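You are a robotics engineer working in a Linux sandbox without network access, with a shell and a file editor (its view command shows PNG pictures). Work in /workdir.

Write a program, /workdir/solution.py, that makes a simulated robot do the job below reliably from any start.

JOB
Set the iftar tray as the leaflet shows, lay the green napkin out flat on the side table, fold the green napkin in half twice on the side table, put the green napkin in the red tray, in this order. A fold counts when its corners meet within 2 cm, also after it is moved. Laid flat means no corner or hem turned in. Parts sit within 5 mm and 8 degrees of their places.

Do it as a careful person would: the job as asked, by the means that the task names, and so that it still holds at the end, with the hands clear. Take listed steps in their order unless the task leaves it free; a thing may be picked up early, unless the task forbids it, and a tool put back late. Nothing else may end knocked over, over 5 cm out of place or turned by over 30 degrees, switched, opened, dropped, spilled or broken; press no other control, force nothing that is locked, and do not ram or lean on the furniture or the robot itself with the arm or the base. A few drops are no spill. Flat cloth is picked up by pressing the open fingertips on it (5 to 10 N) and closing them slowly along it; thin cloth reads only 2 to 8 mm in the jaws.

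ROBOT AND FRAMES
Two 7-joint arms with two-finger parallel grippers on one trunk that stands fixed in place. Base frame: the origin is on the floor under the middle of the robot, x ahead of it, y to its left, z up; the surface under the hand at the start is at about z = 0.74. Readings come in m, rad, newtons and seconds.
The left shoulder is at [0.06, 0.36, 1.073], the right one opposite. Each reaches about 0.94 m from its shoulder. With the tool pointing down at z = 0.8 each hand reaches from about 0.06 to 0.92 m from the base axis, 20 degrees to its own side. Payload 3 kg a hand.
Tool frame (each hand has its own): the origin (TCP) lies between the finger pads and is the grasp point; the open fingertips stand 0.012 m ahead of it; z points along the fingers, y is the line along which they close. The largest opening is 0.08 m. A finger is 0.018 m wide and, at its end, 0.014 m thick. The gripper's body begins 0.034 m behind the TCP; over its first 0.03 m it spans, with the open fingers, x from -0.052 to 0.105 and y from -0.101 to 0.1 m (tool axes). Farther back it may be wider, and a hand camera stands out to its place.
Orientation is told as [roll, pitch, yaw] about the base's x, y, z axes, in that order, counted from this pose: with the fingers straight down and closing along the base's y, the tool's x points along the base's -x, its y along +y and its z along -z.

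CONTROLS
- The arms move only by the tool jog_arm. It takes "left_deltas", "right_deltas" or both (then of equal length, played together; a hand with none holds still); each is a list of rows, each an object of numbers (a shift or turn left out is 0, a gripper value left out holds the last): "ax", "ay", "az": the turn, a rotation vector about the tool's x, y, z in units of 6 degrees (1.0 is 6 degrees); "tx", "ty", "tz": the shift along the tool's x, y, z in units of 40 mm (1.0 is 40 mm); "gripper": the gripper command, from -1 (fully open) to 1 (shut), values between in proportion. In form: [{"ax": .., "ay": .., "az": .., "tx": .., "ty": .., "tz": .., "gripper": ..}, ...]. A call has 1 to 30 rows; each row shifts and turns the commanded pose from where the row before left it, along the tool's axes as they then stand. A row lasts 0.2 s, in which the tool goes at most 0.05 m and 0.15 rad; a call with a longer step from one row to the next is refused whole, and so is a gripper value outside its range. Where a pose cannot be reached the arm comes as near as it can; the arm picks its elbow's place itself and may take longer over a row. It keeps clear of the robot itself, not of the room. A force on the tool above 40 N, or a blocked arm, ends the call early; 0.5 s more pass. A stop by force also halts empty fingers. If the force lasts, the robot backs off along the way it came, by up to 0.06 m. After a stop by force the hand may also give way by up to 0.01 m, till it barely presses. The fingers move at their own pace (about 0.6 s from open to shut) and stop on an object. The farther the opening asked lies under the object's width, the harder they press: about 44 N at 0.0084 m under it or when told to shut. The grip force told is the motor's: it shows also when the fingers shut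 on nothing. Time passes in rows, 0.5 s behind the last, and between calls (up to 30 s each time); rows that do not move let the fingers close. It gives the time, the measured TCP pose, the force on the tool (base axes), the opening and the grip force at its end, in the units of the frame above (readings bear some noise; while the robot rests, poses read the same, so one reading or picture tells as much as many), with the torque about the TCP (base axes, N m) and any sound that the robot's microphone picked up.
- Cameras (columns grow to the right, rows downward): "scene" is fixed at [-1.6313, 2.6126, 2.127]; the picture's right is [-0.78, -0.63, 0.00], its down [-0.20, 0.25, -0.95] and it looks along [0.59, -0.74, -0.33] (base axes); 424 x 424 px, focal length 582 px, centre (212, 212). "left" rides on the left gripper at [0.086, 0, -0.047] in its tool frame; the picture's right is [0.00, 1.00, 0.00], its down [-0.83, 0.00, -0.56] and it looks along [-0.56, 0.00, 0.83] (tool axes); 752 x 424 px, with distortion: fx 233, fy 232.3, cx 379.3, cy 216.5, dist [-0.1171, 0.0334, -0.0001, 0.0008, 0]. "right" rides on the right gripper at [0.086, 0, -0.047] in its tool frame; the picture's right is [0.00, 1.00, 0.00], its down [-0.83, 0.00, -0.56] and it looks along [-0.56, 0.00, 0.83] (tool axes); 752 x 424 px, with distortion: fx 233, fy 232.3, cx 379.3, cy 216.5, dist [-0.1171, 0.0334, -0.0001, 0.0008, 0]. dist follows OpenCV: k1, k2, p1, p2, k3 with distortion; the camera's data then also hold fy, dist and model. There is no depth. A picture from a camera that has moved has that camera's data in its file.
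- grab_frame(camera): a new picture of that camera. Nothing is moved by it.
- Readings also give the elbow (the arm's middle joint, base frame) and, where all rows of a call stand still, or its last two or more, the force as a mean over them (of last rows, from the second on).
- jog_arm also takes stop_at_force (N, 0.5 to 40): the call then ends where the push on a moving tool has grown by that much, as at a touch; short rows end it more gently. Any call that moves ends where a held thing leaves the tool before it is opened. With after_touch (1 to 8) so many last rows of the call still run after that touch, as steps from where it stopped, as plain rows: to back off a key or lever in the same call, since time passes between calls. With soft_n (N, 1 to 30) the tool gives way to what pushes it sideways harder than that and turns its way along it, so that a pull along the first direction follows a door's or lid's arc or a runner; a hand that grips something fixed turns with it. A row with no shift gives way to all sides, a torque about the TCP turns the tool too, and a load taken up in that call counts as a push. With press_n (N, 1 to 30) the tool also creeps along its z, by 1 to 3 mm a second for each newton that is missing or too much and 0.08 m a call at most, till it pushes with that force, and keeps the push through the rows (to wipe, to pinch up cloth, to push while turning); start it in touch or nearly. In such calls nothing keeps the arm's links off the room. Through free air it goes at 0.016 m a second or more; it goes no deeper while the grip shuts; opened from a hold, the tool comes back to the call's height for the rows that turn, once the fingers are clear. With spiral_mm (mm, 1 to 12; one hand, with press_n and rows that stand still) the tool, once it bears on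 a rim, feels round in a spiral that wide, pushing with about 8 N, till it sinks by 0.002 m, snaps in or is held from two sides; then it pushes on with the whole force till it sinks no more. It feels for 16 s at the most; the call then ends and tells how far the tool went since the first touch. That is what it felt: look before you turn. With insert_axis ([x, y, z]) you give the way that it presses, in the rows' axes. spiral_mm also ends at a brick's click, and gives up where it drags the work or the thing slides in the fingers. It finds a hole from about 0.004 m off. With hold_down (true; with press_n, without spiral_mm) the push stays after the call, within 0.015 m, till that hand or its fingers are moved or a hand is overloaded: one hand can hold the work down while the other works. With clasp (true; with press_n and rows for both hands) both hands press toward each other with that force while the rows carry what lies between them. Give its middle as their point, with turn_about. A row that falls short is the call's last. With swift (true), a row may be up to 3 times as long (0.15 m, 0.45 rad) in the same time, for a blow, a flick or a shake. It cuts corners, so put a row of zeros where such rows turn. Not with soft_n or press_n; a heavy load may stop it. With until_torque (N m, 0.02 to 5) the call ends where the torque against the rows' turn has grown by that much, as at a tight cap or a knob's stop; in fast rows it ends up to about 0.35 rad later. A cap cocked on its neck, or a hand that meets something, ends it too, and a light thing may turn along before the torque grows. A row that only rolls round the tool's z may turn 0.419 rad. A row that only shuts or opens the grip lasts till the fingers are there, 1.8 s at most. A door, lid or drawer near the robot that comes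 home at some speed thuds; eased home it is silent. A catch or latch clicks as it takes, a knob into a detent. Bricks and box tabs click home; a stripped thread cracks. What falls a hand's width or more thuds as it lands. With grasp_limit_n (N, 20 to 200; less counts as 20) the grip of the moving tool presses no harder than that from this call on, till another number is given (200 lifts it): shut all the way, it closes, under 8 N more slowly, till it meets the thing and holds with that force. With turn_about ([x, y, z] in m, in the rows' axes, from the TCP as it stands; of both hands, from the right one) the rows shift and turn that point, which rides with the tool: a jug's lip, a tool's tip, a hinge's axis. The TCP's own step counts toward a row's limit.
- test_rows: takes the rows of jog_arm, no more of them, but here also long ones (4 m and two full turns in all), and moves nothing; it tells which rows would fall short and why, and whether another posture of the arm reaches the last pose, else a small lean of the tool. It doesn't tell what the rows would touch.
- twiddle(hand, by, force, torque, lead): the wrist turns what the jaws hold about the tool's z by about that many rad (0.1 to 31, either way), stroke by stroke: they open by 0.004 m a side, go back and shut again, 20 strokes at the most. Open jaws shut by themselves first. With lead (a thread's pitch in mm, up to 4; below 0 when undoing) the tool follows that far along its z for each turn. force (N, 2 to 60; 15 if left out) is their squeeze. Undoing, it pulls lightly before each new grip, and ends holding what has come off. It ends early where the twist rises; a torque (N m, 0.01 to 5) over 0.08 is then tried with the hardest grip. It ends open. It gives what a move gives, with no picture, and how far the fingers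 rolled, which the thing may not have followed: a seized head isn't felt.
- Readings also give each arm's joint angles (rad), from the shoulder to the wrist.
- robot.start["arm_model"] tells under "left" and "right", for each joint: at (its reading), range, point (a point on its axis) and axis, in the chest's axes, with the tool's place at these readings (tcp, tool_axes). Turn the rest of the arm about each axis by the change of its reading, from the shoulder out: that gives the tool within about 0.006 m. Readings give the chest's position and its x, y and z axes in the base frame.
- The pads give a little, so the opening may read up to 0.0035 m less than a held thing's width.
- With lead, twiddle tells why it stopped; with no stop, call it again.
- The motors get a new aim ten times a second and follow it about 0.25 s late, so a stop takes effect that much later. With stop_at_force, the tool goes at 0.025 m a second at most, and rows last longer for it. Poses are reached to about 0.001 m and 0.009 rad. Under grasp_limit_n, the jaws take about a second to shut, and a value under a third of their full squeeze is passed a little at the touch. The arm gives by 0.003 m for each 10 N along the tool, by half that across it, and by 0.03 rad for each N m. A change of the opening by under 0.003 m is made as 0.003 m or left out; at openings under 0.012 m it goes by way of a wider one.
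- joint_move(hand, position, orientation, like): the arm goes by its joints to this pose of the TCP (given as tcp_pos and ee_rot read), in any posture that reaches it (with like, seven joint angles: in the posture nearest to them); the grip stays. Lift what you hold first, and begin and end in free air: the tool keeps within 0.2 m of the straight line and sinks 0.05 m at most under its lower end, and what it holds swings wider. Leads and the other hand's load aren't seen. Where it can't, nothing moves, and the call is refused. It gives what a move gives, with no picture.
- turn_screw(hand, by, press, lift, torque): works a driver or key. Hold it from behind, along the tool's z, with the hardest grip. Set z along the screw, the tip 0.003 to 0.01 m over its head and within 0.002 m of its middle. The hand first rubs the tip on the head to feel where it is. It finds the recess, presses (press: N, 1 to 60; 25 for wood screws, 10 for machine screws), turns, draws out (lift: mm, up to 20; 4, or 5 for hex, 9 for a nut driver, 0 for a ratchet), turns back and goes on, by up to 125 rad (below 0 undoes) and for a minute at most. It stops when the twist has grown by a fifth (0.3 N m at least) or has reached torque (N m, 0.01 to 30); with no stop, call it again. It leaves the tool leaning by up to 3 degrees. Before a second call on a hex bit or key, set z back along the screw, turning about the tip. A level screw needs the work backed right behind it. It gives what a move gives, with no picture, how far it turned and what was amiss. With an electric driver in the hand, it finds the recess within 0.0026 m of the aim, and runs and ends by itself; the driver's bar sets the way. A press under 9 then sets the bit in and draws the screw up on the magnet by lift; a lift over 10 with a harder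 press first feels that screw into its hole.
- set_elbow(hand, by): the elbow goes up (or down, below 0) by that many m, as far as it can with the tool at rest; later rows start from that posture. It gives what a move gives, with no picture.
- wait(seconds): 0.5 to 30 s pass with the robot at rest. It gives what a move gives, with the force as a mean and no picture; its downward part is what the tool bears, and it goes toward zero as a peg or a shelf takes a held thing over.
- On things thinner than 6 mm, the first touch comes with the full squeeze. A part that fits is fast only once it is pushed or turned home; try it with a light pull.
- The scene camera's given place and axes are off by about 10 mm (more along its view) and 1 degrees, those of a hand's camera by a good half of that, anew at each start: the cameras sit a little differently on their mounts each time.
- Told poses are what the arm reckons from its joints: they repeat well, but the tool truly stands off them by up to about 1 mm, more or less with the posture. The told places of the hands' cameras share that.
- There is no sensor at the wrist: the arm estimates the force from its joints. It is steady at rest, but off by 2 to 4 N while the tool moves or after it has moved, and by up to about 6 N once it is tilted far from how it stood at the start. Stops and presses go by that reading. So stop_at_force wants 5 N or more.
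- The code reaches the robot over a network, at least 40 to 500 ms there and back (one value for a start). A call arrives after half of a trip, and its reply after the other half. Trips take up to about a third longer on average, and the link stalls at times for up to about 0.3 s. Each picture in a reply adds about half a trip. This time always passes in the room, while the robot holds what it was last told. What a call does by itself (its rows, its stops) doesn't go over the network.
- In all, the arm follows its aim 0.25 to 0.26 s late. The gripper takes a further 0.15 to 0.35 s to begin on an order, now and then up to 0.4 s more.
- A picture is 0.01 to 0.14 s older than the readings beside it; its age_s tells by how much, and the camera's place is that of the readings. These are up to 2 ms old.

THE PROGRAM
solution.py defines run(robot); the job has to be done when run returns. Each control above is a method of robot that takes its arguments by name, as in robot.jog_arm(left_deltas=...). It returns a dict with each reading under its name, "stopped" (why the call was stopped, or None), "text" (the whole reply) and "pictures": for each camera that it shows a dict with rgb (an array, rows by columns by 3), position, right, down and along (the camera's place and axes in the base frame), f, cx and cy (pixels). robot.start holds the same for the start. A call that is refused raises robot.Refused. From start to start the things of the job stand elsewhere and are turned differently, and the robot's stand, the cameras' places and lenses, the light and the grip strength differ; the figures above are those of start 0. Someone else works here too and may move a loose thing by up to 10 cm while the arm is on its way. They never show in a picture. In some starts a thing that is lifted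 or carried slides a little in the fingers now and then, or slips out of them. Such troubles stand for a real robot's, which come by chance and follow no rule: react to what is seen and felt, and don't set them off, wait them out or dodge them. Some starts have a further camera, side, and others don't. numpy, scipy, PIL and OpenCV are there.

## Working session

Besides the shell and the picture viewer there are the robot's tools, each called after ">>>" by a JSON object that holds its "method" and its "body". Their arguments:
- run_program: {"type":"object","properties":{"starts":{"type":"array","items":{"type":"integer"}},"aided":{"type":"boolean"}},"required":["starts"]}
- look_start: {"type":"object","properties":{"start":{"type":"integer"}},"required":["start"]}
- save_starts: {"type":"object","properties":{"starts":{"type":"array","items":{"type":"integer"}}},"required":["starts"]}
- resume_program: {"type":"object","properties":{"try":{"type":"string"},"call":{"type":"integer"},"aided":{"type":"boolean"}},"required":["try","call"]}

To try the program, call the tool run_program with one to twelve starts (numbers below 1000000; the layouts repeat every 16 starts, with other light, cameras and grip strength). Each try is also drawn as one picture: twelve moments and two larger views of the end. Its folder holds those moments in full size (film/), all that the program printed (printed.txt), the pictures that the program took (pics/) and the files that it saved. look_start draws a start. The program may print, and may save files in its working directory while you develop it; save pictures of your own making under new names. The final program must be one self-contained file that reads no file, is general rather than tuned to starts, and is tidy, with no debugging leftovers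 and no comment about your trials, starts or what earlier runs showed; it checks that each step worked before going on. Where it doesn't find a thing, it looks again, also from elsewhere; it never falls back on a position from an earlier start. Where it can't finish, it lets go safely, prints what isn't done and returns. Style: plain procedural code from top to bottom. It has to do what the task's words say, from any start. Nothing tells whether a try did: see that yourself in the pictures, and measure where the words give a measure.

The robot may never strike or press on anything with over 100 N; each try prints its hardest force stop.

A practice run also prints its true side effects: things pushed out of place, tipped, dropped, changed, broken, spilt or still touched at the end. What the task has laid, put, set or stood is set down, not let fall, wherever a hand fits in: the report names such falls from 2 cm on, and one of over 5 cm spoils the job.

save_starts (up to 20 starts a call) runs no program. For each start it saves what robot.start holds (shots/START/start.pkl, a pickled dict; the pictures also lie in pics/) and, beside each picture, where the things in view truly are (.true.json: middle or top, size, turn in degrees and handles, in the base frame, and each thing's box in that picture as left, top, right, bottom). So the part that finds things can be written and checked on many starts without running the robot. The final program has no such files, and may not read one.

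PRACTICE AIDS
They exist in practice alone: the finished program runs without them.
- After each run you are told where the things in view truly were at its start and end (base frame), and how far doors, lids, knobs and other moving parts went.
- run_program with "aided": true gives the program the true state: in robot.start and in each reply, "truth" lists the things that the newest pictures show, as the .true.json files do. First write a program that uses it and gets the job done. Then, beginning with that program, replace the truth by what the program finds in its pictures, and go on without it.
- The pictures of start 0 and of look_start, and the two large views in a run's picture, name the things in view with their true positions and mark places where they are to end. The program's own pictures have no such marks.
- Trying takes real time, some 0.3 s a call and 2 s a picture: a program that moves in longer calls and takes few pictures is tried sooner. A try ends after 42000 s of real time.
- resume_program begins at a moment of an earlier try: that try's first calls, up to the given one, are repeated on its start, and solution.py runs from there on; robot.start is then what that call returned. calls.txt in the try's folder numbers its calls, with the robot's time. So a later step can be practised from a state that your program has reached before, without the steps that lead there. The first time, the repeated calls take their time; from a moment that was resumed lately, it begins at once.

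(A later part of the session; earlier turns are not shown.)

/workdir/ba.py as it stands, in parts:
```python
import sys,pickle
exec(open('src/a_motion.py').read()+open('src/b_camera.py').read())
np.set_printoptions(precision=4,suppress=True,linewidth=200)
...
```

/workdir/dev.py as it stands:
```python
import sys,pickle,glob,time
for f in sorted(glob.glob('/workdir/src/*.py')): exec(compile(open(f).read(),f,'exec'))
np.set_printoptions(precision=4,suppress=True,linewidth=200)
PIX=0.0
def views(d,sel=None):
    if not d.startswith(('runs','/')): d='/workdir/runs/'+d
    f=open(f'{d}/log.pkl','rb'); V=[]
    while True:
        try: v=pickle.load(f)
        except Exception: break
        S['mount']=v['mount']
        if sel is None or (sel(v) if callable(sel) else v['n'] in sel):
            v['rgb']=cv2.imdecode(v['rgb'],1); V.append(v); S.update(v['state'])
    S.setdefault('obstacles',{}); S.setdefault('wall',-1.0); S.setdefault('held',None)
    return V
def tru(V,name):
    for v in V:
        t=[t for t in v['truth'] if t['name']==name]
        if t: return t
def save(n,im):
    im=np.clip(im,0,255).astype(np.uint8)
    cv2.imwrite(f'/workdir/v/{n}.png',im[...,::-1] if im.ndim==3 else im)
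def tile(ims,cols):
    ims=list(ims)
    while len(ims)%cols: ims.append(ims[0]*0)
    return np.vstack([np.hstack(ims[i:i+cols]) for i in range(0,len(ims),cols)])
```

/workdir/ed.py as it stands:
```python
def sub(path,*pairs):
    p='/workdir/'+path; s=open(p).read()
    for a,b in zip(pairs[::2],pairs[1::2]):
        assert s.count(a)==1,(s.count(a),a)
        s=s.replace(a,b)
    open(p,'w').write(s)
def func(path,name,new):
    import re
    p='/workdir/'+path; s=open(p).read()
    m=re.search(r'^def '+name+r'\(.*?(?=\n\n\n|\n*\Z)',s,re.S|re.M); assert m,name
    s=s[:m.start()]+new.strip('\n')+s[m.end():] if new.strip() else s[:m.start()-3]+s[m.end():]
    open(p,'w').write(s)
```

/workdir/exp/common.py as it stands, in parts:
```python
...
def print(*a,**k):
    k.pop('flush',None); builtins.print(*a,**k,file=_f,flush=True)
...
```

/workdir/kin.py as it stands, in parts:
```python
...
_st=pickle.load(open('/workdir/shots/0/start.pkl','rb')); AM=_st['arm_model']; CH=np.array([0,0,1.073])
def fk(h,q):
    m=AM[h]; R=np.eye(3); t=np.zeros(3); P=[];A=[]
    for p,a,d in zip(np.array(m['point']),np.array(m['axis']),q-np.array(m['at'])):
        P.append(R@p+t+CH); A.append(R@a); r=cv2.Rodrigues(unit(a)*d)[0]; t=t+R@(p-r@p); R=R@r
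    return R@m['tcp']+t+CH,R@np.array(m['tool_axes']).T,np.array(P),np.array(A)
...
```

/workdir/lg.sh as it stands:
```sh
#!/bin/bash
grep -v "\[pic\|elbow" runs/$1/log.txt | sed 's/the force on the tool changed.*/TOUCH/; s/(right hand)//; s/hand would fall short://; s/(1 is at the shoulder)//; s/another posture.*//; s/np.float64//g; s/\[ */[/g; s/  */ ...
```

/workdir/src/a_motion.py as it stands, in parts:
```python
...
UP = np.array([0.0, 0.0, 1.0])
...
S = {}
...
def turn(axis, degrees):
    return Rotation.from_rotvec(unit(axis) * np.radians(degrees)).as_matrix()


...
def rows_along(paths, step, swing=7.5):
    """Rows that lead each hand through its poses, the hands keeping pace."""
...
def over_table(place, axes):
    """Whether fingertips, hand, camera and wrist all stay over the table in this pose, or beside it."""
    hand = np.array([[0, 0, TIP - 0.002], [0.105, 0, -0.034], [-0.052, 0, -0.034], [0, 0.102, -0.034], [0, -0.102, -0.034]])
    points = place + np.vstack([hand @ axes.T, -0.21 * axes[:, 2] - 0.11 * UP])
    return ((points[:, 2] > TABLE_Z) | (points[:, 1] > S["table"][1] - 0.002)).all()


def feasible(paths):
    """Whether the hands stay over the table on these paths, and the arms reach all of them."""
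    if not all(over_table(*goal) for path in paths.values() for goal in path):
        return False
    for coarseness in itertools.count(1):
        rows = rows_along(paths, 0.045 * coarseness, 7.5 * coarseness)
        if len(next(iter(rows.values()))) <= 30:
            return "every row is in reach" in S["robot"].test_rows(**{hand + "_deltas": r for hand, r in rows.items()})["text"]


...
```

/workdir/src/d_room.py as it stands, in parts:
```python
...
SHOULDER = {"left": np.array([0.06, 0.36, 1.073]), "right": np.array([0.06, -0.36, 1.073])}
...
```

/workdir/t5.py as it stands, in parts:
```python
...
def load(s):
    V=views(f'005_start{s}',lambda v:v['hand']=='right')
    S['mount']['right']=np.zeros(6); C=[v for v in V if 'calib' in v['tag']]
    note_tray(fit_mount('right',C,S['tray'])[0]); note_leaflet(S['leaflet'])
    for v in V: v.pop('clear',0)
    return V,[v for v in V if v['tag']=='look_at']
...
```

>>> {"method": "run_program", "body": {"starts": [2,8], "aided": true}}

```text
start 2: the program ran to its end; ended at 235 s after 151 calls; force stops 0; side effects: none; picture: runs/085_start2/film.png
truly, at the start (base frame, m): red tray middle [0.491, -0.283, 0.748], turned 102.0 degrees; steel coaster middle [0.521, -0.588, 0.758], turned -90.0 degrees; tea glass middle [0.643, -0.659, 0.784], turned -54.0 degrees; glass cover middle [0.606, -0.502, 0.766], turned -90.0 degrees; date bowl middle [0.461, -0.51, 0.762], turned -90.0 degrees; date middle [0.361, -0.479, 0.759], turned -97.0 degrees; date middle [0.315, -0.603, 0.749], turned 70.0 degrees; date middle [0.44, -0.61, 0.759], turned -28.0 degrees; green napkin middle [0.574, -0.048, 0.755], its own corners [[0.54, -0.073, 0.741], [0.521, -0.008, 0.787], [0.532, 0.018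, 0.747], [0.651, -0.141, 0.741]], 30% lying open; side table top [0.675, -0.315, 0.74], turned -90.0 degrees; red tray top [0.544, -0.272, 0.744], turned 102.0 degrees; wooden board middle [0.496, -0.546, 0.745], turned -90.0 degrees; iftar tray leaflet middle [0.812, -0.317, 0.873], turned -97.0 degrees
truly, at the end (base frame, m): red tray middle [0.491, -0.283, 0.748], turned 102.0 degrees; steel coaster middle [0.521, -0.588, 0.758], turned -90.0 degrees; tea glass middle [0.643, -0.659, 0.784], turned -54.0 degrees; glass cover middle [0.606, -0.502, 0.766], turned -90.0 degrees; date bowl middle [0.461, -0.51, 0.762], turned -90.0 degrees; date middle [0.361, -0.479, 0.759], turned -97.0 degrees; date middle [0.315, -0.603, 0.749], turned 70.0 degrees; date middle [0.44, -0.61, 0.759], turned -28.0 degrees; green napkin middle [0.574, -0.048, 0.755], its own corners [[0.54, -0.073, 0.741], [0.521, -0.008, 0.787], [0.532, 0.018, 0.747], [0.651, -0.141, 0.741]], 30% lying open; side table top [0.675, -0.315, 0.74], turned -90.0 degrees; red tray top [0.544, -0.272, 0.744], turned 102.0 degrees

start 8: the program ran to its end; ended at 218 s after 150 calls; force stops 0; side effects: none; picture: runs/085_start8/film.png
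truly, at the start (base frame, m): red tray middle [0.537, -0.228, 0.748], turned 118.0 degrees; steel coaster middle [0.549, -0.602, 0.756], turned 141.0 degrees; tea glass middle [0.761, -0.572, 0.767], turned -96.0 degrees; glass cover middle [0.635, -0.462, 0.766], turned -88.0 degrees; date bowl middle [0.533, -0.478, 0.762], turned 122.0 degrees; date middle [0.435, -0.446, 0.759], turned 55.0 degrees; date middle [0.349, -0.554, 0.749], turned 52.0 degrees; date middle [0.444, -0.562, 0.759], turned 6.0 degrees; green napkin middle [0.525, -0.003, 0.755], its own corners [[0.494, -0.027, 0.741], [0.475, 0.029, 0.78], [0.474, 0.06, 0.745], [0.62, -0.059, 0.759]], 29% lying open; side table top [0.725, -0.265, 0.74], turned -90.0 degrees; red tray top [0.586, -0.202, 0.744], turned 118.0 degrees; wooden board middle [0.526, -0.51, 0.745], turned -88.0 degrees; iftar tray leaflet middle [0.901, -0.309, 0.873], turned -94.0 degrees
truly, at the end (base frame, m): red tray middle [0.537, -0.228, 0.748], turned 118.0 degrees; steel coaster middle [0.549, -0.602, 0.756], turned 141.0 degrees; tea glass middle [0.761, -0.572, 0.767], turned -96.0 degrees; glass cover middle [0.635, -0.462, 0.766], turned -88.0 degrees; date bowl middle [0.533, -0.478, 0.762], turned 122.0 degrees; date middle [0.435, -0.446, 0.759], turned 55.0 degrees; date middle [0.349, -0.554, 0.749], turned 52.0 degrees; date middle [0.444, -0.562, 0.759], turned 6.0 degrees; green napkin middle [0.525, -0.003, 0.755], its own corners [[0.494, -0.027, 0.741], [0.475, 0.029, 0.78], [0.474, 0.06, 0.745], [0.62, -0.059, 0.759]], 29% lying open; side table top [0.725, -0.265, 0.74], turned -90.0 degrees; red tray top [0.586, -0.202, 0.744], turned 118.0 degrees
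```

```bash
cd /workdir; for s in 2 8; do ./lg.sh 085_start$s | grep -v test_rows | cut -c1-130 | head -32; done
```

```text
0.52 -6 -93 8 6 [-0.18 0.11 0.08 2.31 -0.02 0.73 0.85] [0.17 -0.37 1.38]
0.52 -15 -49 9 6 [-0.34 0.43 0.07 1.88 0. 1.35 0.06] [0.26 -0.42 1.32]
0.32 -18 30 24 6 [-0.26 -0.35 0.15 2.88 -0.65 0.82 -0.89] [0.03 -0.34 1.4 ]
0.32 47 -24 9 3 [0.26 -0.2 0.66 2.61 -0.07 1.19 -0.32] [0.05 -0.31 1.4 ]
0.32 11 71 18 3 [0.25 -0.51 -0.07 2.94 -0.04 0.71 -2. ] [-0.02 -0.39 1.39]
0.52 8 -95 24 3 [-0.17 0.07 0.32 2.42 -0.44 0.51 1.16] [0.16 -0.35 1.38]
0.52 41 89 37 6 [-0.1 0.17 0.82 2.31 -0.19 0.72 -2.19] [0.18 -0.31 1.38]
0.36 11 92 7 6 [-0.28 -0.36 0.53 2.83 0.3 0.64 -2.61] [0.03 -0.31 1.39]
0.36 19 13 13 30 [-0.28 -0.48 0.64 2.88 0.85 0.66 -1.54] [-0.01 -0.29 1.38]
0.45 12 -91 22 3 [-1.24 -0.11 1.47 2.56 0.19 0.6 0.66] [0.13 -0.31 1.39]
0.36 7 67 27 6 [-0.38 -0.54 0.67 3. -0.38 0.31 -1.78] [-0.02 -0.27 1.38]
0.45 17 -13 17 3 [-0.22 -0.15 0.56 2.68 0.51 0.39 -0.9 ] [0.09 -0.32 1.4 ]
0.52 -16 -88 16 3 [-0.58 0.13 0.3 2.31 -0.06 0.71 0.79] [0.17 -0.4 1.38]
0.52 -22 8 20 6 [-0.9 0.11 0.5 2.43 0.33 0.46 -1.14] [0.16 -0.42 1.38]
0.45 45 15 23 6 [-0.78 -0.37 1.7 2.38 -0.11 0.96 -1.01] [0.03 -0.22 1.36]
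0.3 47 33 13 6 [0.25 -0.62 0.97 3. -0.03 0.62 -1.37] [-0.1 -0.33 1.36]
0.45 -6 -46 30 30 [-1.55 -0.51 1.48 2.51 0.72 0.83 -0.49] [0.14 -0.21 1.35]
0.36 -25 29 15 30 [-1.2 -0.36 0.79 2.84 0.9 0.65 -1.88] [0.09 -0.28 1.39]
0.45 -15 45 13 30 [-1.44 -0.11 1.19 2.56 0.17 0.63 -1.7 ] [0.14 -0.35 1.39]
0.52 34 120 25 6 [-0.52 0.64 1.16 2.09 -0.56 1.12 -2.48] [0.28 -0.4 1.31]
0.52 -10 -22 33 6 [-0.86 0.17 0.69 2.3 -0.16 0.72 -0.28] [0.17 -0.41 1.37]
0.36 36 81 22 6 [-0.2 -0.32 0.78 2.71 0.56 0.91 -2.59] [0.03 -0.29 1.39]
0.52 18 -111 31 30 [-1.28 -0.7 1.66 2.35 0.74 0.74 0.59] [0.08 -0.14 1.31]
0.45 27 10 27 3 [-1.29 -0.42 1.9 2.35 -0.05 0.96 -0.94] [0.09 -0.19 1.35]
0.36 -30 46 10 3 [-0.83 -0.38 0.34 2.82 0.2 0.7 -1.73] [0.05 -0.31 1.39]
0.36 7 -87 13 30 [-0.8 -0.59 1.02 2.78 0.7 0.83 0.22] [0.01 -0.21 1.36]
0.32 -23 14 22 6 [-1.02 -0.41 0.88 2.8 -0.19 0.88 -0.93] [0.07 -0.26 1.38]
0.32 41 -74 15 6 [-0.65 -0.4 1.27 2.61 0.59 1.26 0.01] [0.03 -0.24 1.37]
0.32 47 44 28 30 [0.18 -0.76 1.07 3. 0.23 0.57 -1.78] [-0.14 -0.32 1.33]
0.45 49 74 29 30 [0.55 -0.02 0.3 2.55 0.01 0.61 -2.08] [0.11 -0.3 1.39]
0.3 5 -89 34 6 [-0.22 -0.52 0.39 3.01 0.34 0.64 0.54] [-0.02 -0.31 1.38]
0.52 -9 -68 13 30 [-0.47 0.17 0.3 2.33 -0.09 0.65 0.47] [0.19 -0.4 1.37]
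0.52 -10 30 14 6 [-0.6 0.14 0.44 2.31 -0.09 0.71 -1.24] [0.18 -0.4 1.38]
0.52 -15 -21 14 6 [-0.56 0.15 0.29 2.32 -0.07 0.68 -0.38] [0.18 -0.41 1.37]
0.32 19 -83 14 3 [-0.2 -0.46 0.64 2.95 0.48 0.63 0.34] [-0.01 -0.3 1.39]
0.52 -1 58 23 30 [-0.33 0.14 0.32 2.32 -0.08 0.69 -1.74] [0.18 -0.38 1.37]
0.32 46 122 21 3 [0.39 -0.52 0.51 2.93 0.39 0.71 -3.2 ] [-0.04 -0.36 1.38]
0.3 10 -40 27 6 [-0.55 -0.78 0.89 2.95 0.76 0.91 -0.61] [-0.06 -0.21 1.33]
0.52 6 21 8 30 [-0.97 0.28 1.07 2.3 -0.37 0.74 -0.88] [0.19 -0.42 1.37]
0.52 20 32 10 6 [-0.75 0.39 1.1 2.3 -0.53 0.73 -0.96] [0.22 -0.41 1.35]
0.32 -9 -26 12 6 [-0.92 -0.52 0.94 2.93 0.72 0.66 -0.82] [0.04 -0.23 1.37]
0.36 -24 -38 10 3 [-1.25 -0.5 0.92 2.79 0.59 0.76 -0.55] [0.09 -0.24 1.38]
0.45 -18 -33 3 3 [-1.68 -0.04 1.38 2.56 0.05 0.6 -0.23] [0.14 -0.37 1.39]
0.32 47 -40 17 3 [-0.09 -0.86 1.08 2.88 0.92 1. -0.74] [-0.15 -0.27 1.31]
0.52 -17 99 13 3 [-0.92 0.18 0.61 2.31 -0.16 0.69 -2.4 ] [0.17 -0.43 1.37]
0.3 21 36 15 6 [-0.3 -0.77 0.8 2.96 0.68 0.9 -1.91] [-0.09 -0.25 1.34]
0.52 -6 71 14 6 [-1.9 -0.45 1.88 2.52 -0.14 0.2 -1.93] [0.18 -0.23 1.35]
0.36 -15 17 22 30 [-0.98 -0.33 0.79 2.86 0.93 0.54 -1.7 ] [0.08 -0.29 1.39]
0.45 -15 56 15 30 [-1.18 -0.13 0.92 2.54 0.17 0.69 -1.9 ] [0.12 -0.34 1.39]
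0.32 26 -53 20 6 [-0.94 -0.65 1.36 2.55 0.58 1.42 -0.4 ] [0.02 -0.17 1.33]
0.45 0 -117 16 3 [-1.43 -1. 1.6 2.53 1.11 0.86 0.48] [0.11 -0.08 1.24]
0.36 -28 59 27 30 [-1.28 -0.46 0.87 2.8 0.55 0.73 -2.21] [0.09 -0.25 1.38]
0.52 4 54 16 3 [-1.51 -0.65 1.73 2.42 0.26 0.51 -1.96] [0.13 -0.15 1.32]
0.32 -14 -24 19 30 [-1.14 -0.84 1.02 2.87 0.85 1. -0.98] [0.04 -0.14 1.32]
0.3 22 82 25 6 [-0.3 -0.68 0.87 2.97 0.74 0.79 -2.73] [-0.07 -0.25 1.35]
0.36 22 -13 19 3 [-0.72 -0.78 1.21 2.76 0.92 0.96 -1.23] [-0.04 -0.17 1.32]
0.45 50 -35 12 6 [-0.67 -0.79 1.56 2.47 1.01 1. -0.87] [-0.06 -0.16 1.3 ]
0.52 -18 3 14 3 [-2.09 -0.56 1.74 2.26 0.72 0.92 -1.34] [0.22 -0.24 1.33]
0.52 -9 57 10 3 [-2.26 -0.32 2.02 2.24 0.7 0.94 -2.24] [0.2 -0.3 1.36]
0.3 32 -68 19 30 [-2.02 0.55 2.4 3. -0.6 0.66 0.81] [0.06 -0.49 1.37]
0.45 42 47 29 3 [-1.44 0.12 2.3 2.54 -0.89 0.83 -1.03] [0.12 -0.34 1.39]
```

```bash
cd /workdir && cat > t10.py <<'EOF'
from kin import *
m=AM['right']; lo,hi=np.array(m['range']).T; print(lo,hi,m['at'])
L=[x for s in (2,8) for x in pickle.load(open(f'runs/085_start{s}/q.pkl','rb'))]
print(len(L),'still calls:',[np.abs(x[3]-x[0]).max().round(3) for x in L if not any(x[2])][:14])
L=[x for x in L if any(x[2]) and len(x[2])<=6]
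def null(q):
    x,R,P,A=fk('right',q); n=np.linalg.svd(np.vstack([np.cross(A,x-P).T,A.T]))[2][-1]
    d=fk('right',q+1e-3*n)[2][3]-P[3]; return n*np.sign(d@np.cross(UP,x-SHOULDER['right'])),np.linalg.norm(d)*1e3
Q=np.array([(x[0]+x[3])/2 for x in L]); D=np.array([x[3]-x[0] for x in L]); N=np.array([null(q)[0] for q in Q]); G=np.array([null(q)[1] for q in Q]); n=np.array([sum(map(bool,x[2])) for x in L])
y=(N*D).sum(1); print(len(L),'null step per row: sd',(y/n).std().round(4),'elbow mm/row max',np.sort(np.abs(y/n*G))[-8:]*1000)
X=np.hstack([N*n[:,None],N*Q*n[:,None]]); c=np.linalg.lstsq(X,y,rcond=1e-2)[0]; print(c.round(3),y.std(),(y-X@c).std())
for i in np.argsort(-np.abs(y/n))[:14]: print(Q[i].round(2),D[i].round(2),n[i],round(y[i]/n[i]*G[i]*1000,1))
print('median',np.median(np.abs(y/n*G))*1000)
EOF
python3 t10.py
```

```text
[-2.8623 -1.7279 -2.8623  0.1047 -2.8623 -0.576  -3.6477] [2.8623 1.7279 2.8623 3.0369 2.8623 3.1241 2.0769] [0.10123, -0.3536, 0.09442, 2.58448, 0.0377, 0.90809, 0.16546]
226 still calls: [np.float64(0.002), np.float64(0.002), np.float64(0.0), np.float64(0.0), np.float64(0.002), np.float64(0.0), np.float64(0.0), np.float64(0.002), np.float64(0.0), np.float64(0.0), np.float64(0.0), np.float64(0.002), np.float64(0.0), np.float64(0.002)]
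173 null step per row: sd 0.0112 elbow mm/row max [2.0561 2.3555 2.5277 2.9808 3.1152 3.2131 3.3262 3.5746]
[-0.004  0.002 -0.002 -0.001 -0.003  0.007 -0.01   0.002 -0.024 -0.005 -0.006 -0.005  0.02  -0.002] 0.029600781578163145 0.02892731386858173
[-0.87  0.13  0.59  2.37 -0.11  0.68 -2.36] [-0.08  0.09  0.04 -0.1  -0.09  0.03 -0.08] 1 -3.1
[-0.25 -0.33  0.54  2.8   0.29  0.64 -2.59] [-0.06 -0.04 -0.03  0.04  0.02  0.   -0.04] 1 3.2
[-0.42 -0.21  0.46  2.74  0.17  0.59  0.  ] [ 0.09 -0.24  0.19  0.23  0.26 -0.01  0.23] 3 1.9
[-0.28 -0.1   0.44  2.6   0.08  0.63 -2.27] [ 0.05 -0.17  0.1   0.16  0.14 -0.01 -0.36] 3 0.8
[-1.37 -0.24  1.22  2.66  0.34  0.64 -0.47] [ 0.63 -0.4  -0.32  0.22  0.57  0.09 -0.48] 3 3.3
[-0.82  0.16  0.69  2.32 -0.16  0.73 -0.42] [-0.08  0.03 -0.   -0.03 -0.01 -0.02  0.28] 3 -1.4
[-1.65 -0.39  1.68  2.6  -0.09  0.26 -1.92] [-0.5  -0.12  0.4  -0.14 -0.1  -0.12 -0.02] 2 -2.5
[-1.03 -0.38  1.53  2.52 -0.04  0.85 -0.98] [ 0.53  0.07 -0.74  0.33  0.02 -0.22 -0.09] 3 -3.6
[-0.06  0.12  0.71  2.35 -0.18  0.69 -1.79] [-0.08  0.07  0.18 -0.06 -0.01  0.05 -0.61] 6 -0.7
[-0.67  0.12  0.37  2.35 -0.    0.64  0.4 ] [-0.19 -0.02  0.13  0.07  0.12 -0.13 -0.79] 6 -0.6
[-0.38 -0.5   0.68  2.98 -0.29  0.31 -1.71] [ 0.    0.07  0.01 -0.04  0.18 -0.01  0.15] 3 1.2
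[-0.33 -0.46  1.36  2.65 -0.08  0.81 -1.16] [ 0.92 -0.19 -0.68  0.54  0.06 -0.31 -0.31] 6 -2.4
[-1.41 -0.99  1.59  2.54  1.09  0.88  0.45] [-0.04 -0.03  0.03 -0.01  0.05 -0.02  0.06] 1 3.0
[-0.81 -0.4   0.39  2.84  0.21  0.68 -1.7 ] [-0.05  0.04 -0.09 -0.04 -0.01  0.04 -0.07] 1 -1.3
median 0.2823812825298813
```

```bash
cd /workdir && grep -B1 raised runs/085_start*/log.txt | cut -c1-150 | head -12; python3 - <<'EOF'
from ed import *
sub('src/a_motion.py','''def feasible(paths):
    """Whether the hands stay over the table on these paths, and the arms reach all of them."""
    if not all(over_table(*goal) for path in paths.values() for goal in path):
        return False
''','''def arm_at(hand, joints):
    """The TCP and the tool's axes at these joint angles, and a point on each joint's axis with that axis."""
    model = S["robot"].start["arm_model"][hand]
    place, turned, points, axes = np.array(S["reading"]["chest position"]), np.eye(3), [], []
    for point, axis, angle in zip(model["point"], model["axis"], np.degrees(joints - model["at"])):
        points.append(place + turned @ point)
        axes.append(turned @ axis)
        turned = turned @ turn(axis, angle)
        place = points[-1] - turned @ point
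    return place + turned @ model["tcp"], turned @ np.transpose(model["tool_axes"]), np.array(points), np.array(axes)


def elbow_track(hand, rows):
    """Where the elbow will be at each row: the arm turns its joints as little as it can, and spares those near their ends."""
    joints, track = np.array(S["reading"][hand + "_joint angles"]), []
    low, high = np.transpose(S["robot"].start["arm_model"][hand]["range"])
    for row in np.repeat([[row.get(key, 0) / 2 for key in ("tx", "ty", "tz", "ax", "ay", "az")] for row in rows + [{}]], 2, 0):
        tcp, tool, points, axes = arm_at(hand, joints)
        track.append(points[3])
        effect, wanted = np.vstack([np.cross(axes, tcp - points).T, axes.T]), np.r_[tool @ row[:3] * 0.04, tool @ np.radians(6 * row[3:])]
        change = np.linalg.pinv(effect, 0.005) @ wanted
        freedom = np.clip(np.where(change > 0, high - joints, joints - low) / 0.15, 0.05, 1)
        joints = joints + freedom * (np.linalg.pinv(effect * freedom, 0.005) @ wanted)
    return np.array(track)


def feasible(paths):
    """Whether the arms reach all of these paths, the hands staying over the table and the right elbow off the wall."""
    if not all(over_table(*goal) for path in paths.values() for goal in path):
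        return False
    if "right" in paths:
        from_wall = elbow_track("right", rows_along(paths, 0.045)["right"])[:, 1] - S["wall"]
        if from_wall.min() < min(0.1, from_wall[0] - 0.004):
            return False
''')
EOF
cat > t10.py <<'EOF'
from kin import *
import kin,types
S['robot']=types.SimpleNamespace(start=kin._st); print(kin._st['chest position'])
L=[x for s in (2,8) for x in pickle.load(open(f'runs/085_start{s}/q.pkl','rb'))]; E=[]
t=time.time()
for x in L:
    if not any(x[2]): continue
    S['reading']={'right_joint angles':x[0],'chest position':kin._st['chest position']}; T=elbow_track('right',x[2]); E.append((len(x[2]),T[0,1],T[-1,1],x[4][1],*x[3]))
E=np.array(E); e=E[:,2]-E[:,3]; print(time.time()-t,len(E),np.percentile(e*1000,[0,2,10,50,90,98,100]).round(1)); print(E[np.argsort(-abs(e))[:8]].round(2))
EOF
python3 t10.py
```

```text
[-0.0001, -0.0003, 1.0729]
0.4686462879180908 189 [-123.5   -8.6   -3.2   -0.2    2.8    9.4  290.7]
[[19.   -0.3  -0.2  -0.49 -2.02  0.55  2.4   3.   -0.6   0.66  0.81]
 [30.   -0.33 -0.33 -0.21 -1.55 -0.51  1.48  2.51  0.72  0.83 -0.49]
 [ 3.   -0.24 -0.35 -0.37 -1.68 -0.04  1.38  2.56  0.05  0.6  -0.23]
 [ 6.   -0.25 -0.26 -0.25 -1.4  -0.33  1.48  2.67 -0.04  0.32 -1.91]
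 [ 6.   -0.35 -0.31 -0.32 -1.22 -0.12  1.26  2.55  0.13  0.72 -2.06]
 [ 3.   -0.37 -0.23 -0.24 -1.06 -0.44  1.06  2.77  0.62  0.69 -0.71]
 [ 6.   -0.34 -0.25 -0.24 -1.07 -0.43  1.11  2.63  0.38  0.96 -1.28]
 [ 6.   -0.41 -0.27 -0.28 -0.95 -0.25  1.17  2.69  0.44  0.59 -1.09]]
```

```bash
cd /workdir && cat > t10.py <<'EOF'
from kin import *
import kin,types
S['robot']=types.SimpleNamespace(start=kin._st); low,high=np.array(AM['right']['range']).T
L=[x for s in (2,8) for x in pickle.load(open(f'runs/085_start{s}/q.pkl','rb'))]; E=[]
for x in L:
    if not any(x[2]): continue
    S['reading']={'chest position':kin._st['chest position']}; q=x[0]; M=[]
    for row in np.repeat([[row.get(key, 0) / 2 for key in ("tx", "ty", "tz", "ax", "ay", "az")] for row in x[2] + [{}]], 2, 0):
        tcp, tool, points, axes = arm_at('right', q); J=np.vstack([np.cross(axes, tcp - points).T, axes.T]); d=np.linalg.pinv(J,.005)@np.r_[tool @ row[:3] * 0.04, tool @ np.radians(6 * row[3:])]
        q=q+d; m=np.minimum(q-low,high-q); M.append((m.min(),m.argmin()+1,abs(d).max()))
    E.append((points[3,1]-x[4][1],*min(M)[:2],max(m[2] for m in M),len(x[2])))
E=np.array(E); print(E[np.argsort(E[:,1])[:14]].round(3)); print(E[np.argsort(-abs(E[:,0]))[:5]].round(3))
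EOF
python3 t10.py
```

```text
[[-0.132 -0.046  4.     0.054 30.   ]
 [ 0.001  0.023  4.     0.044  6.   ]
 [ 0.001  0.032  4.     0.057  6.   ]
 [ 0.003  0.034  4.     0.038  3.   ]
 [-0.003  0.038  4.     0.045  6.   ]
 [-0.002  0.039  4.     0.042 28.   ]
 [-0.002  0.043  4.     0.047  6.   ]
 [-0.005  0.045  4.     0.027  3.   ]
 [-0.004  0.046  4.     0.048  6.   ]
 [-0.001  0.048  4.     0.046  6.   ]
 [-0.001  0.048  4.     0.045  6.   ]
 [ 0.002  0.048  4.     0.034  3.   ]
 [ 0.003  0.055  4.     0.048  6.   ]
 [ 0.001  0.057  4.     0.045  6.   ]]
[[ 0.291  0.129  4.     0.395 19.   ]
 [-0.132 -0.046  4.     0.054 30.   ]
 [ 0.019  0.28   4.     0.123  3.   ]
 [-0.014  0.1    4.     0.161  6.   ]
 [ 0.011  0.46   4.     0.041  6.   ]]
```

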